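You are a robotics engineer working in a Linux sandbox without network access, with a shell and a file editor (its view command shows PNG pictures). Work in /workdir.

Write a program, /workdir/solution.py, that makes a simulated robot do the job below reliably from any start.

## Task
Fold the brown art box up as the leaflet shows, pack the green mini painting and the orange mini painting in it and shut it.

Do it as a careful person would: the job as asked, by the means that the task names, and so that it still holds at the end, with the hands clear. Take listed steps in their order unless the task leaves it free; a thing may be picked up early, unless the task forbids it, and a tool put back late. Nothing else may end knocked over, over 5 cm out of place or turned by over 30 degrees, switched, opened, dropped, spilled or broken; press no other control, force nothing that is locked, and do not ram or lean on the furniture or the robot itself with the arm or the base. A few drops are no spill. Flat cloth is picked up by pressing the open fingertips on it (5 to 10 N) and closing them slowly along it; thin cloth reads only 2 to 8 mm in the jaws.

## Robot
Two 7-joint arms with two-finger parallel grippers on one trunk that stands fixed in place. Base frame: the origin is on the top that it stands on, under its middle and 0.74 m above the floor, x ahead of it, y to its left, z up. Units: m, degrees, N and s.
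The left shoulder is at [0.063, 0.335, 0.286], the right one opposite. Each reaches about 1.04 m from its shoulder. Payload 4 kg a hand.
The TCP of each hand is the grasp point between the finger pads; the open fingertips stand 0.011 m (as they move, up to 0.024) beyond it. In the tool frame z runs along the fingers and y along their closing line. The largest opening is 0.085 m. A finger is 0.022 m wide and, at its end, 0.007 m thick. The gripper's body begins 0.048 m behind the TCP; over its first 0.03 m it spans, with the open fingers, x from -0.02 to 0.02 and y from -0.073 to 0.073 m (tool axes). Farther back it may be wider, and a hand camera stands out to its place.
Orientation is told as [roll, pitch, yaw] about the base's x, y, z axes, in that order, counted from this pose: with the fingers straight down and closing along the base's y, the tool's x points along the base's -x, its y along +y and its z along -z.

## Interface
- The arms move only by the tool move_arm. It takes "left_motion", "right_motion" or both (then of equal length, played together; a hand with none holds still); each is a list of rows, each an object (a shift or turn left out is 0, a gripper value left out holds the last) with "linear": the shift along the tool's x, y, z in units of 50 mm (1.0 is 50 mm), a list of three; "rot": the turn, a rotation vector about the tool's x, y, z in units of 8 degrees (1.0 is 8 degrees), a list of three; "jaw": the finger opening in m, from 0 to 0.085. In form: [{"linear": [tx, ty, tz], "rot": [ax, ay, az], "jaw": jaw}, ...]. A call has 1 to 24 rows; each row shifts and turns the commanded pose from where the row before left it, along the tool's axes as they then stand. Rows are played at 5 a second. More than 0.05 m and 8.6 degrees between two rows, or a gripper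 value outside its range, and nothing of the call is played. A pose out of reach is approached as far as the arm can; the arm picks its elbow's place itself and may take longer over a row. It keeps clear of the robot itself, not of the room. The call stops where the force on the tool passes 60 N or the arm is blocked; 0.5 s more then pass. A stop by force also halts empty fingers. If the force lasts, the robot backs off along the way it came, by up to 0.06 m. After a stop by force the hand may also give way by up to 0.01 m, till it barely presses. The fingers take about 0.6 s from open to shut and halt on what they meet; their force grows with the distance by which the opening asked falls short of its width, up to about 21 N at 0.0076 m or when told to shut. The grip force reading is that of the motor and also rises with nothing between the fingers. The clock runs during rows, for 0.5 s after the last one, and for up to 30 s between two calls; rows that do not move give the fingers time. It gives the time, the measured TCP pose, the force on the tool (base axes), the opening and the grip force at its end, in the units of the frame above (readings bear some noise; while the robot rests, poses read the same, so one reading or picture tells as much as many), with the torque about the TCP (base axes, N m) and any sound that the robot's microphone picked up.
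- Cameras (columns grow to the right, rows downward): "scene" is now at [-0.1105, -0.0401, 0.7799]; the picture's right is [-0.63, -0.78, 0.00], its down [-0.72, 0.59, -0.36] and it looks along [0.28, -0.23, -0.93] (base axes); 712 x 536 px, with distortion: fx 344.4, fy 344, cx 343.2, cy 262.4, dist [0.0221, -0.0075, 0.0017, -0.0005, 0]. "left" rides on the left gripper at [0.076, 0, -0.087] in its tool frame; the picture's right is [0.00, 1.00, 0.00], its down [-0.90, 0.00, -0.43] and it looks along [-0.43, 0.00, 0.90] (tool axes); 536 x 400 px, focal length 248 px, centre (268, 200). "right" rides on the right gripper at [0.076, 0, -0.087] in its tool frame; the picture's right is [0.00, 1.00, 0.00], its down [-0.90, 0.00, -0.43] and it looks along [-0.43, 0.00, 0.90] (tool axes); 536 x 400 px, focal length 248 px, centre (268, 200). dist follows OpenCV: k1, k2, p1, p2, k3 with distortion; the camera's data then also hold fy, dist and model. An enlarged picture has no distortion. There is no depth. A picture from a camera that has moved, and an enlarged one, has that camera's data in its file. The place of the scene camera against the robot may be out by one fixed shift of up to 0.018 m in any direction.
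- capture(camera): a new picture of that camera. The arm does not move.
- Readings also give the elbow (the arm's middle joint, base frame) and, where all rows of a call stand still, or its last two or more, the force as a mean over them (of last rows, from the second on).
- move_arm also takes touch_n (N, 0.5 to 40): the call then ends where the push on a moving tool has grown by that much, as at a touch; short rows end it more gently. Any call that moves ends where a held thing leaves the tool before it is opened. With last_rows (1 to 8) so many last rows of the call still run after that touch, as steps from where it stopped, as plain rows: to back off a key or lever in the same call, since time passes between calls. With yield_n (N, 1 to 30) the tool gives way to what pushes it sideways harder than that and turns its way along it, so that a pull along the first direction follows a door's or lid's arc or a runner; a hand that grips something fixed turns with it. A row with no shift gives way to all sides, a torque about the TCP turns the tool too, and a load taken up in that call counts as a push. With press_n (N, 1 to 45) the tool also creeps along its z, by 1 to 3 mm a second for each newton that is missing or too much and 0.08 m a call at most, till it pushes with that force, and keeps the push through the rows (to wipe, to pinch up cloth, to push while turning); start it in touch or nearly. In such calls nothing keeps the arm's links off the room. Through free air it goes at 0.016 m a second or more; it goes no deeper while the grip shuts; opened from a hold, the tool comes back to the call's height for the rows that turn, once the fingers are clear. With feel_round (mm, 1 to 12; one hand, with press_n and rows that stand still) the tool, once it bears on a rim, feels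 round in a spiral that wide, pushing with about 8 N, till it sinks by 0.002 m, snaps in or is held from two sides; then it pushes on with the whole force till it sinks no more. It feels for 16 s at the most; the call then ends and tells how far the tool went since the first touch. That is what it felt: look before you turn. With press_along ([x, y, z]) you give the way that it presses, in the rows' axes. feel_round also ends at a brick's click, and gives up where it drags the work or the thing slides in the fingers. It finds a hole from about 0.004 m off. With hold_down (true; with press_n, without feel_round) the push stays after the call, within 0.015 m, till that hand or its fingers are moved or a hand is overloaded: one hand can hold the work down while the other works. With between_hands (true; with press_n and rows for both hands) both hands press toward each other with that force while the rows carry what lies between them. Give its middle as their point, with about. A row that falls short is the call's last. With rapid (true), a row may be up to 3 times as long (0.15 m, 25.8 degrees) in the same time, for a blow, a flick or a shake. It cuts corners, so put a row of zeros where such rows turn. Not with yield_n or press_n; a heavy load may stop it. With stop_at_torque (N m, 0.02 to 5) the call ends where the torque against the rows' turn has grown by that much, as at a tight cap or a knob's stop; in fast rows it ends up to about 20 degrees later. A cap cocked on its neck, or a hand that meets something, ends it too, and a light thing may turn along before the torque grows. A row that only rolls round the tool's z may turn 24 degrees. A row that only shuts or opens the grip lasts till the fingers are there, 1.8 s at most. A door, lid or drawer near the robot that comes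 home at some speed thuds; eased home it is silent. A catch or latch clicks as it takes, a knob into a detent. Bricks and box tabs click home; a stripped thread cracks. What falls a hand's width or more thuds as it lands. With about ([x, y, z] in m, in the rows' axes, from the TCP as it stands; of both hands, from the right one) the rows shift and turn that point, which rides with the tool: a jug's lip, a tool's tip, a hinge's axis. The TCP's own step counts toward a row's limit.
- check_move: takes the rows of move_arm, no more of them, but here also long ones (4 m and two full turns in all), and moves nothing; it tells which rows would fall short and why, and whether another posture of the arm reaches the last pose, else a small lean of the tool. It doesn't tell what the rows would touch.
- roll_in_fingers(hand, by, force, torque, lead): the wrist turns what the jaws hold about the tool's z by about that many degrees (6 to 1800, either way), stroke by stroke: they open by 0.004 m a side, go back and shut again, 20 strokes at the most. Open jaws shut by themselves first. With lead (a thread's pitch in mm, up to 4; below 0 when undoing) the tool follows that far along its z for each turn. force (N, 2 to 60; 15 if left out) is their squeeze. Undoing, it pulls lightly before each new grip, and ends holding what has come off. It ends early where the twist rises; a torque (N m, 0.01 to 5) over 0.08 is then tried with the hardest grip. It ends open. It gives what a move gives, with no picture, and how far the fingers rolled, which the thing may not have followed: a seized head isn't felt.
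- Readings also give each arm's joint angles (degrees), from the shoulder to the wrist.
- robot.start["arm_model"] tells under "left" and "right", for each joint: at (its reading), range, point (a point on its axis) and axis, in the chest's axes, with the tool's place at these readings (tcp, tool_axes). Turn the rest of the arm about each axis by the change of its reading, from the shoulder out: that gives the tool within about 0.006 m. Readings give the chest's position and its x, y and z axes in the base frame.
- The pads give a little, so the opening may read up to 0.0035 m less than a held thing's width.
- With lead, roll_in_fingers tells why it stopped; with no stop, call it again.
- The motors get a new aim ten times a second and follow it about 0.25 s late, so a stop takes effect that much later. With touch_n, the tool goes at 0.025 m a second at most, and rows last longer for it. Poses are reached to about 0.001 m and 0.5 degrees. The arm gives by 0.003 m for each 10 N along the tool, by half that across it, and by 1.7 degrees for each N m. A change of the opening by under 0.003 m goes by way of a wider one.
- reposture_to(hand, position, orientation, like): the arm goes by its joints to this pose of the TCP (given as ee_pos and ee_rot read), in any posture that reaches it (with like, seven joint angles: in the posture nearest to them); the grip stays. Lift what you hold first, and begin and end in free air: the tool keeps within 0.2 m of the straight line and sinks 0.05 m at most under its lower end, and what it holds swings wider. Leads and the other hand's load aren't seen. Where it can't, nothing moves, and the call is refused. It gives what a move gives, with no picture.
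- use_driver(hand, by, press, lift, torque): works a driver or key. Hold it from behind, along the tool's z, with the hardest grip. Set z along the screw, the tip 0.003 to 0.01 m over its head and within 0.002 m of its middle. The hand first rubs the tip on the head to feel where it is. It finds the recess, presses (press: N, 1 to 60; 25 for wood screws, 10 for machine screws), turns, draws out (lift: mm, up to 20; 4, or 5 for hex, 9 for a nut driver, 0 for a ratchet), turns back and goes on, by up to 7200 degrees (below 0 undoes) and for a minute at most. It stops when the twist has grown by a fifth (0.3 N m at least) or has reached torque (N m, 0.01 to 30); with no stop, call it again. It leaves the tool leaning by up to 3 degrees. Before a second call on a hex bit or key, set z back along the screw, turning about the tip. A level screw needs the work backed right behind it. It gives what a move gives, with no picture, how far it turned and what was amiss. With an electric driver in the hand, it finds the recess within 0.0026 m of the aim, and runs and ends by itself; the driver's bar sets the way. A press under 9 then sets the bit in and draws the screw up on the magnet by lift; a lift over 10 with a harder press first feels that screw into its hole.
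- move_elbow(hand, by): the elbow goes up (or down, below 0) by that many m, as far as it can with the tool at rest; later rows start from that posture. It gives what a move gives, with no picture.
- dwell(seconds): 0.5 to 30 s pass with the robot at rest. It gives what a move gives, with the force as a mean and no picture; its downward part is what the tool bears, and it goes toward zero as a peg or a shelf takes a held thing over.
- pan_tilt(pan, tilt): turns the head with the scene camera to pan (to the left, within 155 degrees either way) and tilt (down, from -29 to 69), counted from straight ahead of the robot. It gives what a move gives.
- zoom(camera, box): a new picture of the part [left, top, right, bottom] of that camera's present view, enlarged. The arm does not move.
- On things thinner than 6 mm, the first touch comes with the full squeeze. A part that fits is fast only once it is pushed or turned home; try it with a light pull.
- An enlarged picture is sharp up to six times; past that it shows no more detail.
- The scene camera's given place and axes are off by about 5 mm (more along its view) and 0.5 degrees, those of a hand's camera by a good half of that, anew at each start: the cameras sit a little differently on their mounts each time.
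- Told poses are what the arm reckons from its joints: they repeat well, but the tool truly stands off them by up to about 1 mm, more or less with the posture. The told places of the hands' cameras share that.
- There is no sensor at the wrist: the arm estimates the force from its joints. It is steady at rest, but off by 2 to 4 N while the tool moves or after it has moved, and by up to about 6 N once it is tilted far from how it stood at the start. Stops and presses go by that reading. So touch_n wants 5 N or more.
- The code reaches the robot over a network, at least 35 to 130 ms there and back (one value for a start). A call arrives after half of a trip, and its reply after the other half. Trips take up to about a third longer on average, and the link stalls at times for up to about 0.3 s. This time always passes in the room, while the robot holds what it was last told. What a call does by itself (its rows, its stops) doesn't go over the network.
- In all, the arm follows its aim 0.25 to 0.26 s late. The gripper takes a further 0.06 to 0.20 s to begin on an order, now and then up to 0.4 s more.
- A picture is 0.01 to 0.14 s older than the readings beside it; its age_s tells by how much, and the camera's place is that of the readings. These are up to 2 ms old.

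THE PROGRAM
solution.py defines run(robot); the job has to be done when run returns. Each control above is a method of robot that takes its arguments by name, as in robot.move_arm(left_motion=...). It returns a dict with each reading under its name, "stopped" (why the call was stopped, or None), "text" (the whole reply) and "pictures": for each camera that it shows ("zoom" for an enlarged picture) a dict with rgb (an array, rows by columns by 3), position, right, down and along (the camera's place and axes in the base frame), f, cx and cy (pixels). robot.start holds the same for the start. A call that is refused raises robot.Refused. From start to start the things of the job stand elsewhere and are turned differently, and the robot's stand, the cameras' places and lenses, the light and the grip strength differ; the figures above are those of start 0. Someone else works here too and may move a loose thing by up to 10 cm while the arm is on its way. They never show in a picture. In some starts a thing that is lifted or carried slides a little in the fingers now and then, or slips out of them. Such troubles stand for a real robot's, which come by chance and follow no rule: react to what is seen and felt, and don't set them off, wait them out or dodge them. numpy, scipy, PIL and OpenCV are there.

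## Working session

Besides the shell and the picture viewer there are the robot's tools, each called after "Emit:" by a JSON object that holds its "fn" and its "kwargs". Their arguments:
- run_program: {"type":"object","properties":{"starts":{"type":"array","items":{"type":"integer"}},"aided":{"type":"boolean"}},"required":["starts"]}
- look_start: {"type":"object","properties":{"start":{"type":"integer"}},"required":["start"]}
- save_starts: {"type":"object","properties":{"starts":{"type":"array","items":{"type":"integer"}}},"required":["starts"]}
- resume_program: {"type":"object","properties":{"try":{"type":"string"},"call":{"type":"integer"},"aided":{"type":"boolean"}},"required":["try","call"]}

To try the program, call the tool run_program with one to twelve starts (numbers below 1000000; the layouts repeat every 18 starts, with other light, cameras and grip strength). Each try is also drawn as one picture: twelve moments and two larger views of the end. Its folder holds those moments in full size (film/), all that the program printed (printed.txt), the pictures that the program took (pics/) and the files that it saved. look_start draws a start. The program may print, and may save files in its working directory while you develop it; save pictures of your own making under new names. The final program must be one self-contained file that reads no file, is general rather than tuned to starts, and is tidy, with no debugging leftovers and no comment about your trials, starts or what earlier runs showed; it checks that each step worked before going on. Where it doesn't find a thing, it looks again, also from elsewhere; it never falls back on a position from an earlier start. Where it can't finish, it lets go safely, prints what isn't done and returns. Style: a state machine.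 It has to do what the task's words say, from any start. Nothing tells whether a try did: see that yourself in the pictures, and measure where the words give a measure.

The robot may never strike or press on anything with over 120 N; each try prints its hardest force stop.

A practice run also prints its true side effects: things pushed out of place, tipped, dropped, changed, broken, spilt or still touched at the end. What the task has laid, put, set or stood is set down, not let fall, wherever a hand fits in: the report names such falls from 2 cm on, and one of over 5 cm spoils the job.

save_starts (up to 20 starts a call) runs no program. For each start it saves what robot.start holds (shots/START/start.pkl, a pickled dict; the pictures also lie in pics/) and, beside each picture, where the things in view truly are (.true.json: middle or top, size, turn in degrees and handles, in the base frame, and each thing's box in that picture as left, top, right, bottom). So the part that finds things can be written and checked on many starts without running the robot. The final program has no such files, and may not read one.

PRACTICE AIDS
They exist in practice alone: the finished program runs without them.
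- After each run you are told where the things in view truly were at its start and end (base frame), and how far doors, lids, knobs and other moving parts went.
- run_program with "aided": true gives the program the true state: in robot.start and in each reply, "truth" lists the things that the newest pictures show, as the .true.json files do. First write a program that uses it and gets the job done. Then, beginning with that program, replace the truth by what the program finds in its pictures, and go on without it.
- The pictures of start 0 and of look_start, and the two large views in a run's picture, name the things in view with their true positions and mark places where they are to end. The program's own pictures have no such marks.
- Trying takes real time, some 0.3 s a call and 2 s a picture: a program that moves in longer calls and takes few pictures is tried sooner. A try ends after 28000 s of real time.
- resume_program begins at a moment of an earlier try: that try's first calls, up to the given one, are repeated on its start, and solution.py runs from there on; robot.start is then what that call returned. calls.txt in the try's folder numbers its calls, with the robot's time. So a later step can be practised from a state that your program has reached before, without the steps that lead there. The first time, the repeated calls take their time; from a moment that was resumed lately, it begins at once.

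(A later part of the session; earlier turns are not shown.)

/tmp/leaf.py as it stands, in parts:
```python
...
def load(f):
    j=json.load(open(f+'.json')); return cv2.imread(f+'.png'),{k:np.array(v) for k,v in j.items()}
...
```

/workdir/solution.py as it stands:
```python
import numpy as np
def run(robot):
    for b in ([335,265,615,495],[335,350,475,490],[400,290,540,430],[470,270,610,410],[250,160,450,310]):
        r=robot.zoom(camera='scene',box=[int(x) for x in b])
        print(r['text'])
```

View /tmp/leaf.png

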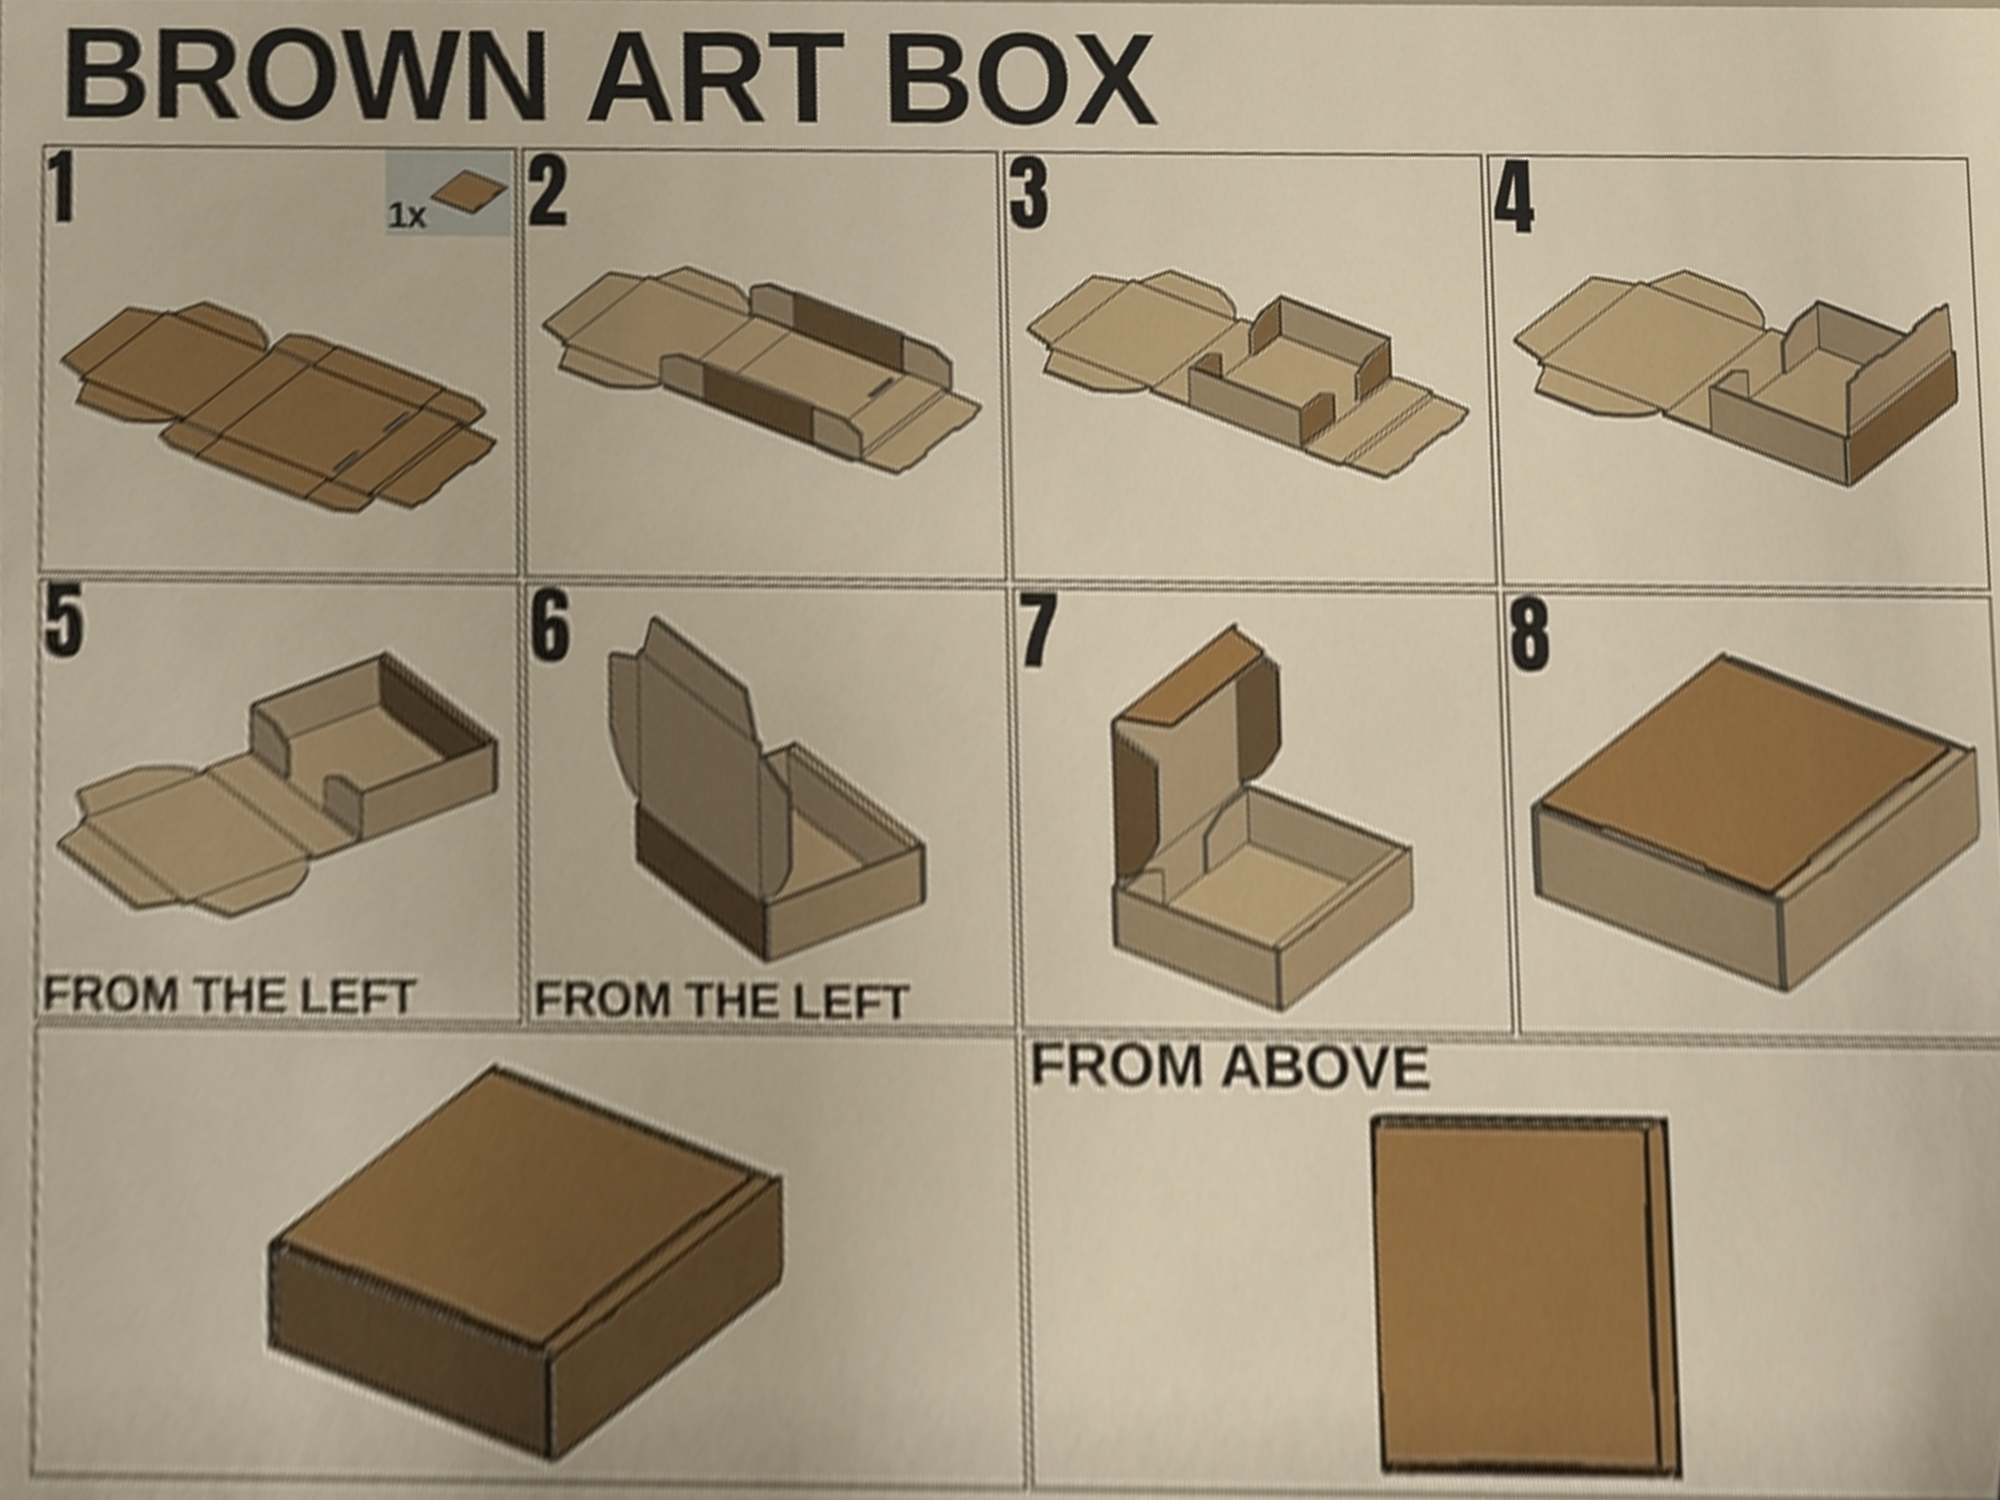

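```bash
cd /workdir; pip list 2>/dev/null | head -40; python3 - <<'E'
import json,glob,numpy as np,collections
acc=collections.defaultdict(list)
names=set()
for s in range(18):
    th={}
    for f in glob.glob(f'shots/{s}/pics/*.true.json'):
        for x in json.load(open(f))['things']: th[x['name']]=x
    names|=set(th)
    b=th['brown art box']; c=np.array(b['centre'])
    ax=[x for x in th.values() if 'axis' in x]
    yaw=np.radians(b['yaw']-90)
    R=np.array([[np.cos(yaw),-np.sin(yaw),0],[np.sin(yaw),np.cos(yaw),0],[0,0,1]])
    for n,x in th.items():
        if n.startswith('brown'):
            for k in('centre','pivot','top'):
                if k in x: acc[n,k].append(R.T@(np.array(x[k])-c))
            if 'handles' in x: acc[n,'handle'].append(R.T@(np.array(x['handles'][0])-c))
            if 'axis' in x: acc[n,'axis'].append(R.T@np.array(x['axis'])/1000); acc[n,'so'].append(np.array(x['shut_open']+[0])/1000)
print(names)
for k in sorted(acc): print(k,len(acc[k]),np.round(np.mean(acc[k],0)*1000,1))
E
```

```text
{'brown art box back wall', 'brown art box right front ear', 'brown art box front wall', 'yellow t-shirt', 'brown art box', 'brown art box right side', 'brown art box left side', 'brown art box right back ear', 'orange mini painting', 'brown art box left front ear', 'green mini painting', 'box leaflet', 'brown art box inner wall', 'brown art box left lid wing', 'brown art box right lid wing', 'brown art box wall top', 'brown art box inside', 'brown art box lid', 'brown art box left back ear'}
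('brown art box', 'centre') 18 [0. 0. 0.]
('brown art box back wall', 'axis') 9 [0. 1. 0.]
('brown art box back wall', 'centre') 9 [-88.3   0.    0. ]
('brown art box back wall', 'pivot') 9 [-66.5  -0.2   0. ]
('brown art box back wall', 'so') 9 [90.  0.  0.]
('brown art box front wall', 'axis') 14 [ 0. -1.  0.]
('brown art box front wall', 'centre') 14 [88.3 -0.   0. ]
('brown art box front wall', 'pivot') 14 [66.8 -0.1  0. ]
('brown art box front wall', 'so') 14 [90.  0.  0.]
('brown art box inner wall', 'axis') 14 [ 0. -1.  0.]
('brown art box inner wall', 'centre') 14 [137.6  -0.    0. ]
('brown art box inner wall', 'handle') 14 [150.9   0.    0. ]
('brown art box inner wall', 'pivot') 14 [1.164e+02 1.000e-01 0.000e+00]
('brown art box inner wall', 'so') 14 [90.  0.  0.]
('brown art box inside', 'top') 18 [-1.7 -0.   1. ]
('brown art box left back ear', 'axis') 12 [0. 1. 0.]
('brown art box left back ear', 'centre') 12 [-87.7 -97.9   0. ]
('brown art box left back ear', 'handle') 12 [-105.9  -89.     0. ]
('brown art box left back ear', 'pivot') 12 [-63.2 -98.9   0. ]
('brown art box left back ear', 'so') 12 [90.  0.  0.]
('brown art box left front ear', 'axis') 15 [-0. -1.  0.]
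('brown art box left front ear', 'centre') 15 [ 90.4 -98.    0. ]
('brown art box left front ear', 'handle') 15 [111.4 -89.2   0. ]
('brown art box left front ear', 'pivot') 15 [ 63.4 -99.    0. ]
('brown art box left front ear', 'so') 15 [90.  0.  0.]
('brown art box left lid wing', 'axis') 3 [-1. -0.  0.]
('brown art box left lid wing', 'centre') 3 [-173.7  -88.6    0. ]
('brown art box left lid wing', 'handle') 3 [-183.2  -99.3    0. ]
('brown art box left lid wing', 'pivot') 3 [-171.2  -72.6    0. ]
('brown art box left lid wing', 'so') 3 [90.  0.  0.]
('brown art box left side', 'axis') 14 [-1.  0.  0.]
('brown art box left side', 'centre') 14 [ -0.1 -98.2   0. ]
('brown art box left side', 'pivot') 14 [  0.  -76.6   0. ]
('brown art box left side', 'so') 14 [90.  0.  0.]
('brown art box lid', 'axis') 6 [-0.  1.  0.]
('brown art box lid', 'centre') 6 [-171.3   -0.2    0. ]
('brown art box lid', 'pivot') 6 [-109.4   -0.     0. ]
('brown art box lid', 'so') 6 [90.  0.  0.]
('brown art box right back ear', 'axis') 12 [-0.  1.  0.]
('brown art box right back ear', 'centre') 12 [-87.6  97.8   0. ]
('brown art box right back ear', 'handle') 12 [-105.7   93.7    0. ]
('brown art box right back ear', 'pivot') 12 [-63.2  98.8   0. ]
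('brown art box right back ear', 'so') 12 [90.  0.  0.]
('brown art box right front ear', 'axis') 17 [ 0. -1.  0.]
('brown art box right front ear', 'centre') 17 [90.2 98.1  0. ]
('brown art box right front ear', 'handle') 17 [111.2  93.8   0. ]
('brown art box right front ear', 'pivot') 17 [63.1 98.7  0. ]
('brown art box right front ear', 'so') 17 [90.  0.  0.]
('brown art box right lid wing', 'axis') 8 [ 1. -0.  0.]
('brown art box right lid wing', 'centre') 8 [-173.9   88.     0. ]
('brown art box right lid wing', 'handle') 8 [-183.4   98.8    0. ]
('brown art box right lid wing', 'pivot') 8 [-171.3   72.     0. ]
('brown art box right lid wing', 'so') 8 [90.  0.  0.]
('brown art box right side', 'axis') 15 [1. 0. 0.]
('brown art box right side', 'centre') 15 [-0.1 98.1  0. ]
('brown art box right side', 'pivot') 15 [ 0.  76.5  0. ]
('brown art box right side', 'so') 15 [90.  0.  0.]
('brown art box wall top', 'axis') 14 [ 0. -1.  0.]
('brown art box wall top', 'centre') 14 [1.132e+02 1.000e-01 0.000e+00]
('brown art box wall top', 'pivot') 14 [109.7  -0.    0. ]
('brown art box wall top', 'so') 14 [90.  0.  0.]
```

```bash
mkdir -p /workdir/dev; cd /workdir; cat > dev/lib0.py <<'E'
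import numpy as np, cv2, json, pickle
from scipy.spatial.transform import Rotation as Rot, Slerp
R0=np.diag([-1.,1.,-1.])
def rpy2R(r): return Rot.from_euler('xyz',r,degrees=True).as_matrix()@R0
def R2rpy(R): return Rot.from_matrix(R@R0).as_euler('xyz',degrees=True)
def rot(axis,deg):
    a=np.array(axis,float); return Rot.from_rotvec(a/np.linalg.norm(a)*np.radians(deg)).as_matrix()
X,Y,Z=np.eye(3)
np.set_printoptions(precision=4,suppress=True,linewidth=200)
class Rig:
    def __init__(s,robot):
        s.robot=robot; s.r=robot.start; s.truth={}; s.cmd={}; s.jaw={}
        for h in('left','right'): s.sync(h); s.jaw[h]=None
        s.note(s.r)
    def note(s,r):
        if 'left_ee_pos' in r: s.r=r
        for t in r.get('truth',[]) or []: s.truth[t['name'].replace('brown art box ','')]=t
        s.last=r
        return r
    def meas(s,h): return np.array(s.r[h+'_ee_pos']),rpy2R(s.r[h+'_ee_rot'])
    def sync(s,h): s.cmd[h]=s.meas(h)
    def rows(s,h,poses):
        p,R=s.cmd[h]; out=[]
        for q,Q,j in poses:
            row={'linear':list(map(float,R.T@(q-p)/0.05)),'rot':list(map(float,np.degrees(Rot.from_matrix(R.T@Q).as_rotvec())/8))}
            if j is not None: row['jaw']=float(j); s.jaw[h]=j
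            out.append(row); p,R=q,Q
        s.cmd[h]=(p,R); return out
    def dense(s,h,way,step=0.04,ang=8):
        p,R=s.cmd[h]; out=[]
        for w in way:
            q,Q,j=(list(w)+[None,None])[:3]
            q=p if q is None else np.array(q,float); Q=R if Q is None else Q
            rv=Rot.from_matrix(R.T@Q).as_rotvec()
            n=max(1,int(np.ceil(max(np.linalg.norm(q-p)/step,np.degrees(np.linalg.norm(rv))/ang)-1e-6)))
            for i in range(1,n+1): out.append((p+(q-p)*i/n,R@Rot.from_rotvec(rv*i/n).as_matrix(),j))
            p,R=q,Q
        return out
    def move(s,left=None,right=None,step=0.04,ang=8,**kw):
        P={h:s.dense(h,w,step,ang) for h,w in(('left',left),('right',right)) if w}
        n=max(map(len,P.values()))
        for h in P: P[h]+= [P[h][-1]]*(n-len(P[h]))
        for i in range(0,n,24):
            r=s.note(s.robot.move_arm(**{h+'_motion':s.rows(h,P[h][i:i+24]) for h in P},**kw))
            if r['stopped']:
                print('STOPPED',r['stopped'])
                for h in P: s.sync(h)
                break
        return r
    def go(s,h,*way,**kw): return s.move(**{h:list(way)},**kw)
    def show(s,tag=''):
        o=f"{tag} t={s.r['time_s']}"
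        for h in('left','right'):
            p,R=s.meas(h)
            o+=f" | {h[0]} p={p} e={np.round((p-s.cmd[h][0])*1000,1)} da={np.degrees(Rot.from_matrix(R@s.cmd[h][1].T).magnitude()):.1f} F={s.r[h+'_wrist_force']} w={s.r[h+'_grip_width']}"
        print(o)
    def cap(s,c): return s.note(s.robot.capture(camera=c))['pictures'][c]
    def angles(s,tag=''):
        T={t['name'].replace('brown art box ',''):t for t in s.last.get('truth',[])}
        b=T.get('brown art box')
        print(tag,'ANG',{k:v['now'] for k,v in sorted(T.items()) if 'now' in v}, b and (b['centre'],b['yaw'],b['tilt']))
E
cat > dev/run.sh <<'E'
#!/bin/bash
# usage: dev/run.sh libs... < body
cd /workdir; (for f in "$@"; do cat dev/$f.py; echo; done; cat) > solution.py; python3 -m py_compile solution.py
E
chmod +x dev/run.sh
dev/run.sh lib0 <<'E'
import time
def run(robot):
    g=Rig(robot)
    t=time.time()
    r=g.move(left=[([0.25,0.15,0.25],R0,0.085)],right=[([0.30,-0.12,0.16],R0,0.085)])
    print(r['text'],r.keys(),r['pictures'].keys(),time.time()-t); g.show()
    g.cap('right'); print(time.time()-t)
    g.go('right',([0.30,-0.12,0.08],R0)); g.show(); g.cap('right')
    g.go('right',([0.20,-0.12,0.16],R0)); g.show(); g.cap('right')
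    g.go('right',([0.20,-0.12,0.16],rpy2R([0,25,0]))); g.show(); g.cap('right'); print(g.last['truth'])
    g.go('right',([0.12,-0.12,0.08],rpy2R([0,25,0]))); g.show(); g.cap('right'); print(g.last['truth'])
    g.go('right',([0.30,-0.12,0.08],rpy2R([0,25,0]))); g.show(); g.cap('right'); 
    g.go('right',([0.30,-0.15,0.08],rpy2R([0,0,0]),0.0)); g.show(); g.cap('right'); 
    g.go('left',([0.30,0.0,0.12],rpy2R([0,-40,-90]))); g.show(); g.cap('left'); 
    g.cap('scene')
    print(time.time()-t)
E
```

```text
(no output)
```

Emit:
{"fn": "run_program", "kwargs": {"starts": [10], "aided": true}}

```text
start 10: the program ran to its end; ended at 21 s after 17 calls; force stops 0; side effects: none; picture: runs/004_start10/film.png
truly, at the start (base frame, m): brown art box middle [0.206, -0.118, 0.002], turned 89.0 degrees; green mini painting middle [0.229, -0.307, 0.008], turned 177.0 degrees; brown art box inside top [0.204, -0.118, 0.003], turned 89.0 degrees; orange mini painting middle [0.141, 0.145, 0.008], turned 171.0 degrees; brown art box right front ear middle [0.298, -0.022, 0.002], turned to -0.0 degrees (shut 90.0, open 0.0); brown art box inner wall middle [0.344, -0.121, 0.002], turned to 0.0 degrees (shut 90.0, open 0.0); brown art box wall top middle [0.319, -0.12, 0.002], turned to -0.0 degrees (shut 90.0, open 0.0); brown art box front wall middle [0.294, -0.12, 0.002], turned to -0.0 degrees (shut 90.0, open 0.0); brown art box right side middle [0.208, -0.02, 0.002], turned to 0.0 degrees (shut 90.0, open 0.0); brown art box left front ear middle [0.295, -0.218, 0.002], turned to -0.0 degrees (shut 90.0, open 0.0); brown art box left side middle [0.204, -0.216, 0.002], turned to 0.0 degrees (shut 90.0, open 0.0); brown art box right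 back ear middle [0.12, -0.019, 0.002], turned to 0.0 degrees (shut 90.0, open 0.0); brown art box back wall middle [0.118, -0.116, 0.002], turned to -0.0 degrees (shut 90.0, open 0.0); brown art box left back ear middle [0.117, -0.214, 0.002], turned to 0.0 degrees (shut 90.0, open 0.0); brown art box right lid wing middle [0.034, -0.027, 0.002], turned to 0.0 degrees (shut 90.0, open 0.0); brown art box lid middle [0.035, -0.115, 0.002], turned to -0.0 degrees (shut 90.0, open 0.0)
truly, at the end (base frame, m): brown art box middle [0.206, -0.118, 0.002], turned 89.0 degrees; green mini painting middle [0.229, -0.307, 0.008], turned 177.0 degrees; brown art box inside top [0.204, -0.118, 0.003], turned 89.0 degrees; orange mini painting middle [0.141, 0.145, 0.008], turned 171.0 degrees; brown art box front wall middle [0.294, -0.12, 0.002], turned to -0.0 degrees (shut 90.0, open 0.0); brown art box wall top middle [0.319, -0.12, 0.002], turned to -0.0 degrees (shut 90.0, open 0.0); brown art box inner wall middle [0.344, -0.121, 0.002], turned to 0.0 degrees (shut 90.0, open 0.0); brown art box left front ear middle [0.295, -0.218, 0.002], turned to -0.0 degrees (shut 90.0, open 0.0); brown art box right front ear middle [0.298, -0.022, 0.002], turned to -0.0 degrees (shut 90.0, open 0.0); brown art box left side middle [0.204, -0.216, 0.002], turned to 0.0 degrees (shut 90.0, open 0.0); brown art box right side middle [0.208, -0.02, 0.002], turned to 0.0 degrees (shut 90.0, open 0.0); brown art box back wall middle [0.118, -0.116, 0.002], turned to -0.0 degrees (shut 90.0, open 0.0); brown art box left back ear middle [0.117, -0.214, 0.002], turned to 0.0 degrees (shut 90.0, open 0.0); brown art box right back ear middle [0.12, -0.019, 0.002], turned to 0.0 degrees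 (shut 90.0, open 0.0); brown art box lid middle [0.035, -0.115, 0.002], turned to -0.0 degrees (shut 90.0, open 0.0); brown art box left lid wing middle [0.031, -0.203, 0.002], turned to 0.0 degrees (shut 90.0, open 0.0)
truly, parts that move: brown art box right front ear turns from 90 (shut) to 0 (open) degrees: -0 at the start, -0 to -0 on the way, -0 at the end; brown art box inner wall turns from 90 (shut) to 0 (open) degrees: 0 at the start, 0 to 0 on the way, 0 at the end; brown art box wall top turns from 90 (shut) to 0 (open) degrees: -0 at the start, -0 to -0 on the way, -0 at the end; brown art box front wall turns from 90 (shut) to 0 (open) degrees: -0 at the start, -0 to -0 on the way, -0 at the end; brown art box right side turns from 90 (shut) to 0 (open) degrees: 0 at the start, 0 to 0 on the way, 0 at the end; brown art box left front ear turns from 90 (shut) to 0 (open) degrees: -0 at the start, -0 to -0 on the way, -0 at the end; brown art box left side turns from 90 (shut) to 0 (open) degrees: 0 at the start, 0 to 0 on the way, 0 at the end; brown art box right back ear turns from 90 (shut) to 0 (open) degrees: 0 at the start, 0 to 0 on the way, 0 at the end
[0.141, -0.216, 0.002], 'now': 0.0, 'shut_open': [90.0, 0.0]}, {'name': 'brown art box right back ear', 'centre': [0.12, -0.019, 0.002], 'handles': [[0.102, -0.022, 0.002]], 'moves': 'turns', 'axis': [0.02, 1.0, 0.0], 'pivot': [0.145, -0.018, 0.002], 'now': 0.0, 'shut_open': [90.0, 0.0]}, {'name': 'brown art box left lid wing', 'centre': [0.031, -0.203, 0.002], 'handles': [[0.021, -0.214, 0.002]], 'moves': 'turns', 'axis': [-1.0, 0.02, 0.0], 'pivot': [0.033, -0.187, 0.002], 'now': 0.0, 'shut_open': [90.0, 0.0]}, {'name': 'brown art box right lid wing', 'centre': [0.034, -0.027, 0.002], 'handles':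 [[0.024, -0.016, 0.002]], 'moves': 'turns', 'axis': [1.0, -0.02, 0.0], 'pivot': [0.036, -0.043, 0.002], 'now': 0.0, 'shut_open': [90.0, 0.0]}, {'name': 'brown art box left side', 'centre': [0.204, -0.216, 0.002], 'moves': 'turns', 'axis': [-1.0, 0.02, 0.0], 'pivot': [0.205, -0.195, 0.002], 'now': 0.0, 'shut_open': [90.0, 0.0]}, {'name': 'brown art box right side', 'centre': [0.208, -0.02, 0.002], 'moves': 'turns', 'axis': [1.0, -0.02, 0.0], 'pivot': [0.208, -0.042, 0.002], 'now': 0.0, 'shut_open': [90.0, 0.0]}, {'name': 'brown art box lid flap', 'centre': [-0.044, -0.113, 0.002], 'handles': [[-0.053, -0.113, 0.002]], 'moves': 'turns', 'axis': [0.02, 1.0, 0.0], 'pivot': [-0.026, -0.114, 0.002], 'now': 0.0, 'shut_open': [90.0, 0.0]}, {'name': 'brown art box front wall', 'centre': [0.294, -0.12, 0.002], 'moves': 'turns', 'axis': [-0.02, -1.0, 0.0], 'pivot': [0.273, -0.119, 0.002], 'now': -0.0, 'shut_open': [90.0, 0.0]}, {'name': 'brown art box wall top', 'centre': [0.319, -0.12, 0.002], 'moves': 'turns', 'axis': [-0.02, -1.0, 0.0], 'pivot': [0.316, -0.12, 0.002], 'now': -0.0, 'shut_open': [90.0, 0.0]}, {'name': 'brown art box left front ear', 'centre': [0.295, -0.218, 0.002], 'handles': [[0.316, -0.209, 0.002]], 'moves': 'turns', 'axis': [-0.02, -1.0, 0.0], 'pivot': [0.267, -0.218, 0.002], 'now': -0.0, 'shut_open': [90.0, 0.0]}]
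 t=12.6 | l p=[0.2499 0.1498 0.2496] e=[-0.1 -0.2 -0.4] da=0.1 F=[-1.0, 0.3, 1.0] w=0.0853 | r p=[ 0.3001 -0.1209  0.0794] e=[ 0.1 -0.9 -0.6] da=0.3 F=[-0.7, 1.7, 0.5] w=0.0853
 t=14.0 | l p=[0.2499 0.1498 0.2495] e=[-0.1 -0.2 -0.5] da=0.0 F=[-1.2, 0.1, 1.0] w=0.0853 | r p=[ 0.2999 -0.1505  0.0791] e=[-0.1 -0.5 -0.9] da=0.3 F=[-1.0, -0.7, 1.6] w=0.0
 t=20.9 | l p=[ 0.3001 -0.0002  0.119 ] e=[ 0.1 -0.2 -1. ] da=0.0 F=[-1.0, 0.9, 1.1] w=0.0853 | r p=[ 0.2999 -0.1504  0.0789] e=[-0.1 -0.4 -1.1] da=0.3 F=[-0.1, -0.6, 2.3] w=0.0
24.60829734802246
```

```bash
cd /workdir; ls runs/004_start10/pics | grep png; cat runs/004_start10/calls.txt; cut -c1-400 runs/004_start10/printed.txt | head -50
cat > dev/mont.py <<'E'
import sys,cv2,numpy as np,os
out=sys.argv[1]; cols=int(sys.argv[2]); sc=float(sys.argv[3]); fs=sys.argv[4:]
ims=[]
for f in fs:
    im=cv2.imread(f); h=int(400*sc); w=int(536*sc)
    s=min(h/im.shape[0],w/im.shape[1]); im=cv2.resize(im,None,fx=s,fy=s,interpolation=cv2.INTER_AREA if s<1 else cv2.INTER_CUBIC)
    c=np.zeros((h,w,3),np.uint8); c[:min(h,im.shape[0]),:min(w,im.shape[1])]=im[:h,:w]
    cv2.putText(c,os.path.basename(f)[:-4],(4,14),0,0.5,(0,255,255),1); ims.append(c)
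while len(ims)%cols: ims.append(ims[0]*0)
cv2.imwrite(out,np.vstack([np.hstack(ims[i:i+cols]) for i in range(0,len(ims),cols)]))
E
python3 dev/mont.py /tmp/a.png 3 1 $(ls runs/004_start10/pics/*.png | grep -v 000_)
```

```text
000_left.png
000_right.png
000_scene.png
003_right.png
005_right.png
007_right.png
009_right.png
012_right.png
014_right.png
016_right.png
019_left.png
020_scene.png
1 5.4 s move_arm
2 5.5 s capture
3 6.5 s move_arm
4 6.6 s capture
5 8.1 s move_arm
6 8.2 s capture
7 9.5 s move_arm
8 9.6 s capture
9 10.9 s move_arm
10 11.0 s capture
11 12.6 s move_arm
12 12.7 s capture
13 14.0 s move_arm
14 14.2 s capture
15 20.9 s move_arm
16 21.0 s capture
17 21.1 s capture
time_s: 5.4
left_ee_pos: [0.2499, 0.1498, 0.2495]
left_ee_rot: [0.0, 0.0, 0.0]
left_wrist_force: [-1.6, -0.4, 1.7]
left_ft_torque: [0.03, -0.38, 0.07]
left_grip_width: 0.0853
left_grasp_force: 0.0
left_joint angles: [39.0, -2.0, -4.1, 120.0, -0.1, 62.1, 137.0]
left_elbow: [0.051, 0.3441, 0.7058]
right_ee_pos: [0.3003, -0.1205, 0.1595]
right_ee_rot: [-0.3, -0.2, -0.1]
right_wrist_force: [0.2, -1.2, 0.0]
right_ft_torque: [0.23, 0.03, 0.1]
right_grip_width: 0.0853
right_grasp_force: 0.1
right_joint angles: [98.9, 31.9, 82.0, 123.8, -37.8, 57.6, -175.8]
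right_elbow: [0.036, -0.104, 0.64]
left joints allow a turn about the tool's z of: [30.0, -310.0]
right joints allow a turn about the tool's z of: [40.0, -360.0]
chest position: [0.0, -0.0001, 0.2859]
chest axes: [[1.0, 0.0, 0.0], [0.0, 1.0, 0.0], [0.0, 0.0, 1.0]]
head pan, tilt: [-3.9, 67.3] dict_keys(['stopped', 'text', 'time_s', 'left_ee_pos', 'left_ee_rot', 'left_wrist_force', 'left_ft_torque', 'left_grip_width', 'left_grasp_force', 'left_joint angles', 'left_elbow', 'right_ee_pos', 'right_ee_rot', 'right_wrist_force', 'right_ft_torque', 'right_grip_width', 'right_grasp_force', 'right_joint angles', 'right_elbow', "left joints allow a turn about the too
 t=5.4 | l p=[0.2499 0.1498 0.2495] e=[-0.1 -0.2 -0.5] da=0.0 F=[-1.6, -0.4, 1.7] w=0.0853 | r p=[ 0.3003 -0.1205  0.1595] e=[ 0.3 -0.5 -0.5] da=0.4 F=[0.2, -1.2, 0.0] w=0.0853
5.494321823120117
 t=6.5 | l p=[0.2499 0.1498 0.2496] e=[-0.1 -0.2 -0.4] da=0.1 F=[-1.0, 0.3, 1.5] w=0.0853 | r p=[ 0.3    -0.1208  0.0788] e=[ 0.  -0.8 -1.2] da=0.1 F=[-0.2, 0.4, 1.7] w=0.0853
 t=8.1 | l p=[0.2498 0.1498 0.2495] e=[-0.2 -0.2 -0.5] da=0.0 F=[-0.8, 0.8, 1.1] w=0.0853 | r p=[ 0.1994 -0.1208  0.159 ] e=[-0.6 -0.8 -1. ] da=0.2 F=[-0.7, -2.0, 0.1] w=0.0853
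 t=9.5 | l p=[0.2499 0.1498 0.2496] e=[-0.1 -0.2 -0.4] da=0.1 F=[-0.8, 0.8, 0.9] w=0.0853 | r p=[ 0.2002 -0.1207  0.1594] e=[ 0.2 -0.7 -0.6] da=0.2 F=[0.0, -0.5, 0.3] w=0.0853
[{'name': 'brown art box', 'centre': [0.206, -0.118, 0.002], 'size': [0.153, 0.133, 0.003], 'yaw': 89.0, 'tilt': 0, 'foot_top_z': [0.0, 0.003]}, {'name': 'green mini painting', 'centre': [0.229, -0.307, 0.008], 'size': [0.051, 0.076, 0.016], 'yaw': 177.0, 'tilt': 0, 'foot_top_z': [0.0, 0.016]}, {'name': 'brown art box inside', 'top': [0.204, -0.118, 0.003], 'size': [0.126, 0.096], 'yaw': 89.0}, {'
 t=10.9 | l p=[0.2499 0.1498 0.2496] e=[-0.1 -0.2 -0.4] da=0.0 F=[-1.4, 1.1, 0.9] w=0.0853 | r p=[ 0.1197 -0.1213  0.0792] e=[-0.3 -1.3 -0.8] da=0.2 F=[-0.7, 1.4, 1.2] w=0.0853
[{'name': 'brown art box', 'centre': [0.206, -0.118, 0.002], 'size': [0.153, 0.133, 0.003], 'yaw': 89.0, 'tilt': 0, 'foot_top_z': [0.0, 0.003]}, {'name': 'green mini painting', 'centre': [0.229, -0.307, 0.008], 'size': [0.051, 0.076, 0.016], 'yaw': 177.0, 'tilt': 0, 'foot_top_z': [0.0, 0.016]}, {'name': 'brown art box inside', 'top': [0.204, -0.118, 0.003], 'size': [0.126, 0.096], 'yaw': 89.0}, {'
 t=12.6 | l p=[0.2499 0.1498 0.2496] e=[-0.1 -0.2 -0.4] da=0.1 F=[-1.0, 0.3, 1.0] w=0.0853 | r p=[ 0.3001 -0.1209  0.0794] e=[ 0.1 -0.9 -0.6] da=0.3 F=[-0.7, 1.7, 0.5] w=0.0853
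 t=14.0 | l p=[0.2499 0.1498 0.2495] e=[-0.1 -0.2 -0.5] da=0.0 F=[-1.2, 0.1, 1.0] w=0.0853 | r p=[ 0.2999 -0.1505  0.0791] e=[-0.1 -0.5 -0.9] da=0.3 F=[-1.0, -0.7, 1.6] w=0.0
 t=20.9 | l p=[ 0.3001 -0.0002  0.119 ] e=[ 0.1 -0.2 -1. ] da=0.0 F=[-1.0, 0.9, 1.1] w=0.0853 | r p=[ 0.2999 -0.1504  0.0789] e=[-0.1 -0.4 -1.1] da=0.3 F=[-0.1, -0.6, 2.3] w=0.0
24.60829734802246
```

View /tmp/a.png

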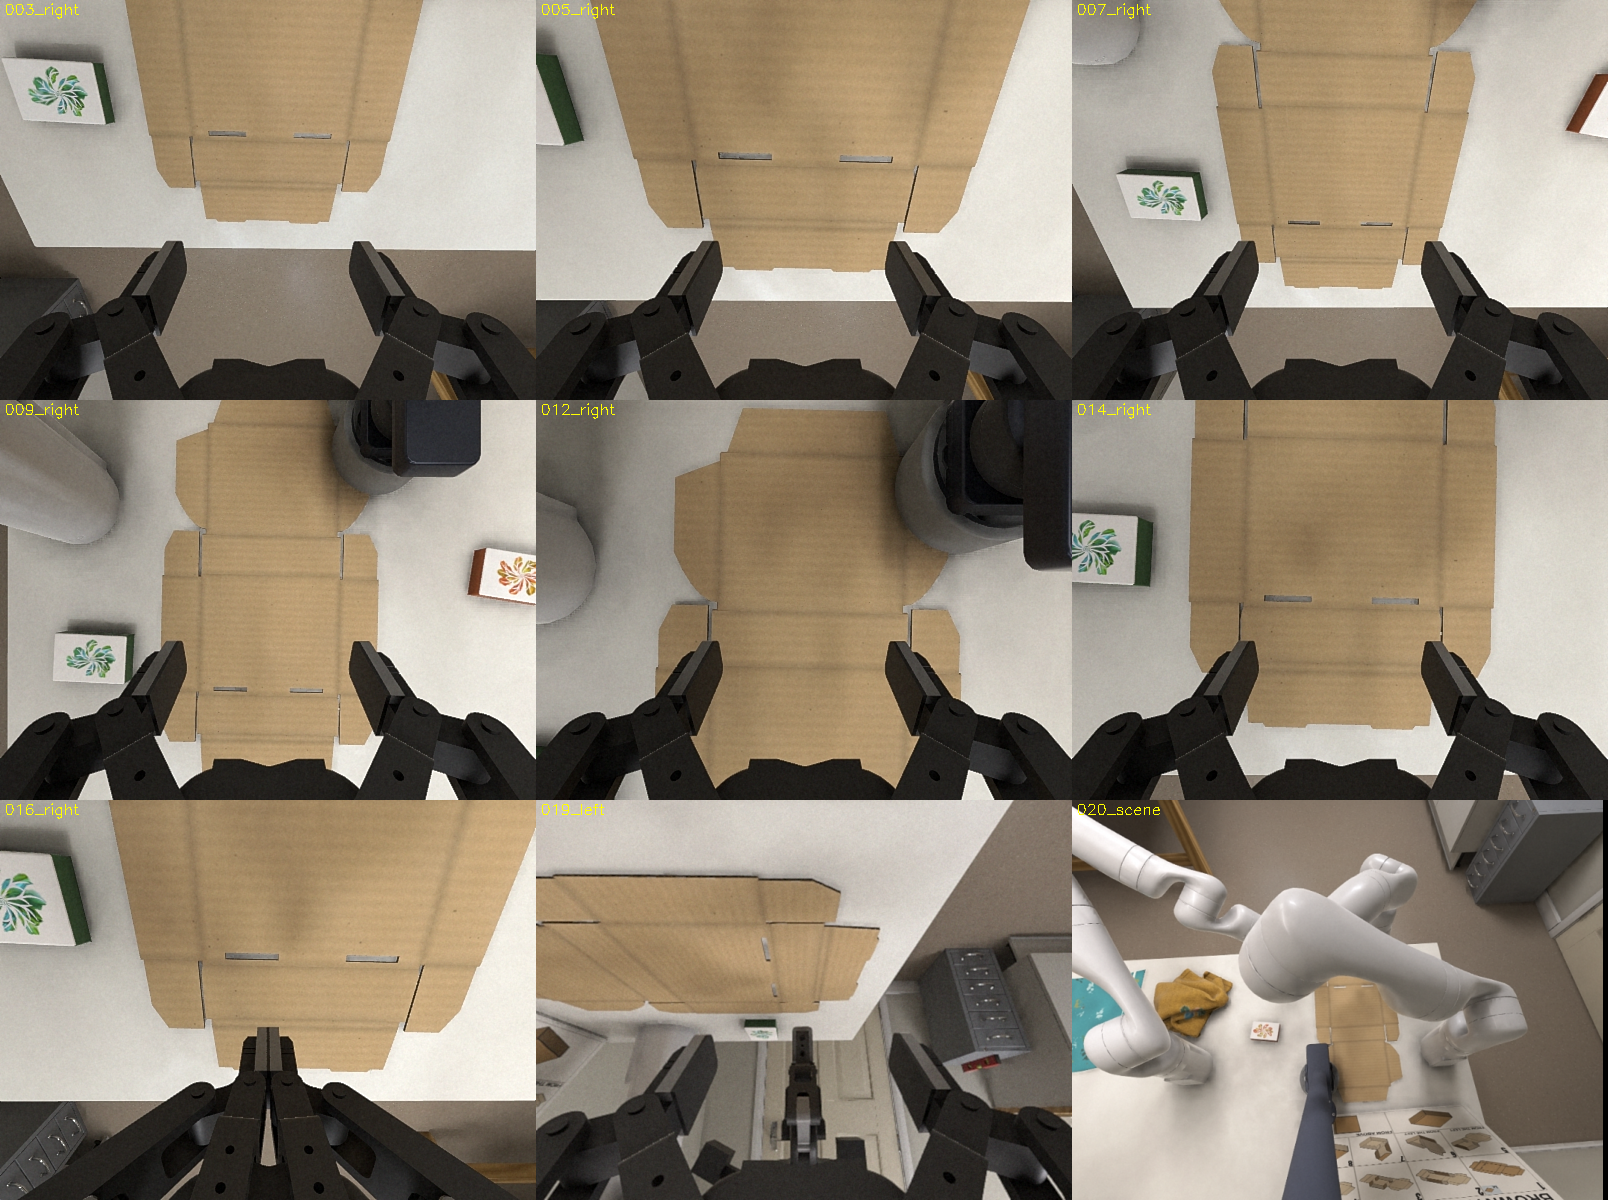

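```bash
cd /workdir; cat > dev/pic.py <<'E'
import cv2,json,numpy as np
def load(f):
    f=f.replace('.png','')
    j=json.load(open(f+'.json')); p={k:(np.array(v) if isinstance(v,list) else v) for k,v in j.items()}
    p['rgb']=cv2.imread(f+'.png')[:,:,::-1].copy(); return p
def proj(p,P):
    d=P-p['position']; z=d@p['along']
    x=(d@p['right'])/z; y=(d@p['down'])/z
    if 'dist' in p:
        k1,k2,p1,p2,k3=p['dist']; r2=x*x+y*y; k=1+k1*r2+k2*r2*r2+k3*r2**3
        x,y=x*k+2*p1*x*y+p2*(r2+2*x*x),y*k+p1*(r2+2*y*y)+2*p2*x*y
    return p['cx']+p['f']*x,p['cy']+p.get('fy',p['f'])*y
def ortho(p,c,yaw,xr,yr,z,ppm):
    xs=np.arange(xr[0],xr[1],1/ppm); ys=np.arange(yr[1],yr[0],-1/ppm)
    gx,gy=np.meshgrid(xs,ys); a=np.radians(yaw)
    P=np.stack([c[0]+(gx*np.cos(a)-gy*np.sin(a))/1000,c[1]+(gx*np.sin(a)+gy*np.cos(a))/1000,gx*0+z],-1)
    u,v=proj(p,P)
    return cv2.remap(p['rgb'],u.astype(np.float32),v.astype(np.float32),cv2.INTER_CUBIC)[:,:,::-1].copy()
def grid(im,xr,yr,ppm,st=20):
    for x in range(int(np.ceil(xr[0]/st))*st,xr[1],st):
        u=int((x-xr[0])*ppm); im[::4,u]=(255,0,0); cv2.putText(im,str(x),(u+2,12),0,0.4,(0,0,255),1)
    for y in range(int(np.ceil(yr[0]/st))*st+st,yr[1],st):
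        v=int((yr[1]-y)*ppm); im[v,::4]=(255,0,0); cv2.putText(im,str(y),(2,v-2),0,0.4,(0,0,255),1)
    return im
E
python3 - <<'E'
import sys; sys.path.insert(0,'/workdir/dev')
from pic import *
d='/workdir/runs/004_start10/pics/'
c=[0.2060,-0.1180];yaw=-1.1
a=grid(ortho(load(d+'012_right'),c,yaw,(-280,-40),(-130,130),0.003,4),(-280,-40),(-130,130),4)
b=grid(ortho(load(d+'014_right'),c,yaw,(-80,170),(-130,130),0.003,4),(-80,170),(-130,130),4)
cv2.imwrite('/tmp/a.png',np.hstack([a,b]))
E
```

```text
(no output)
```

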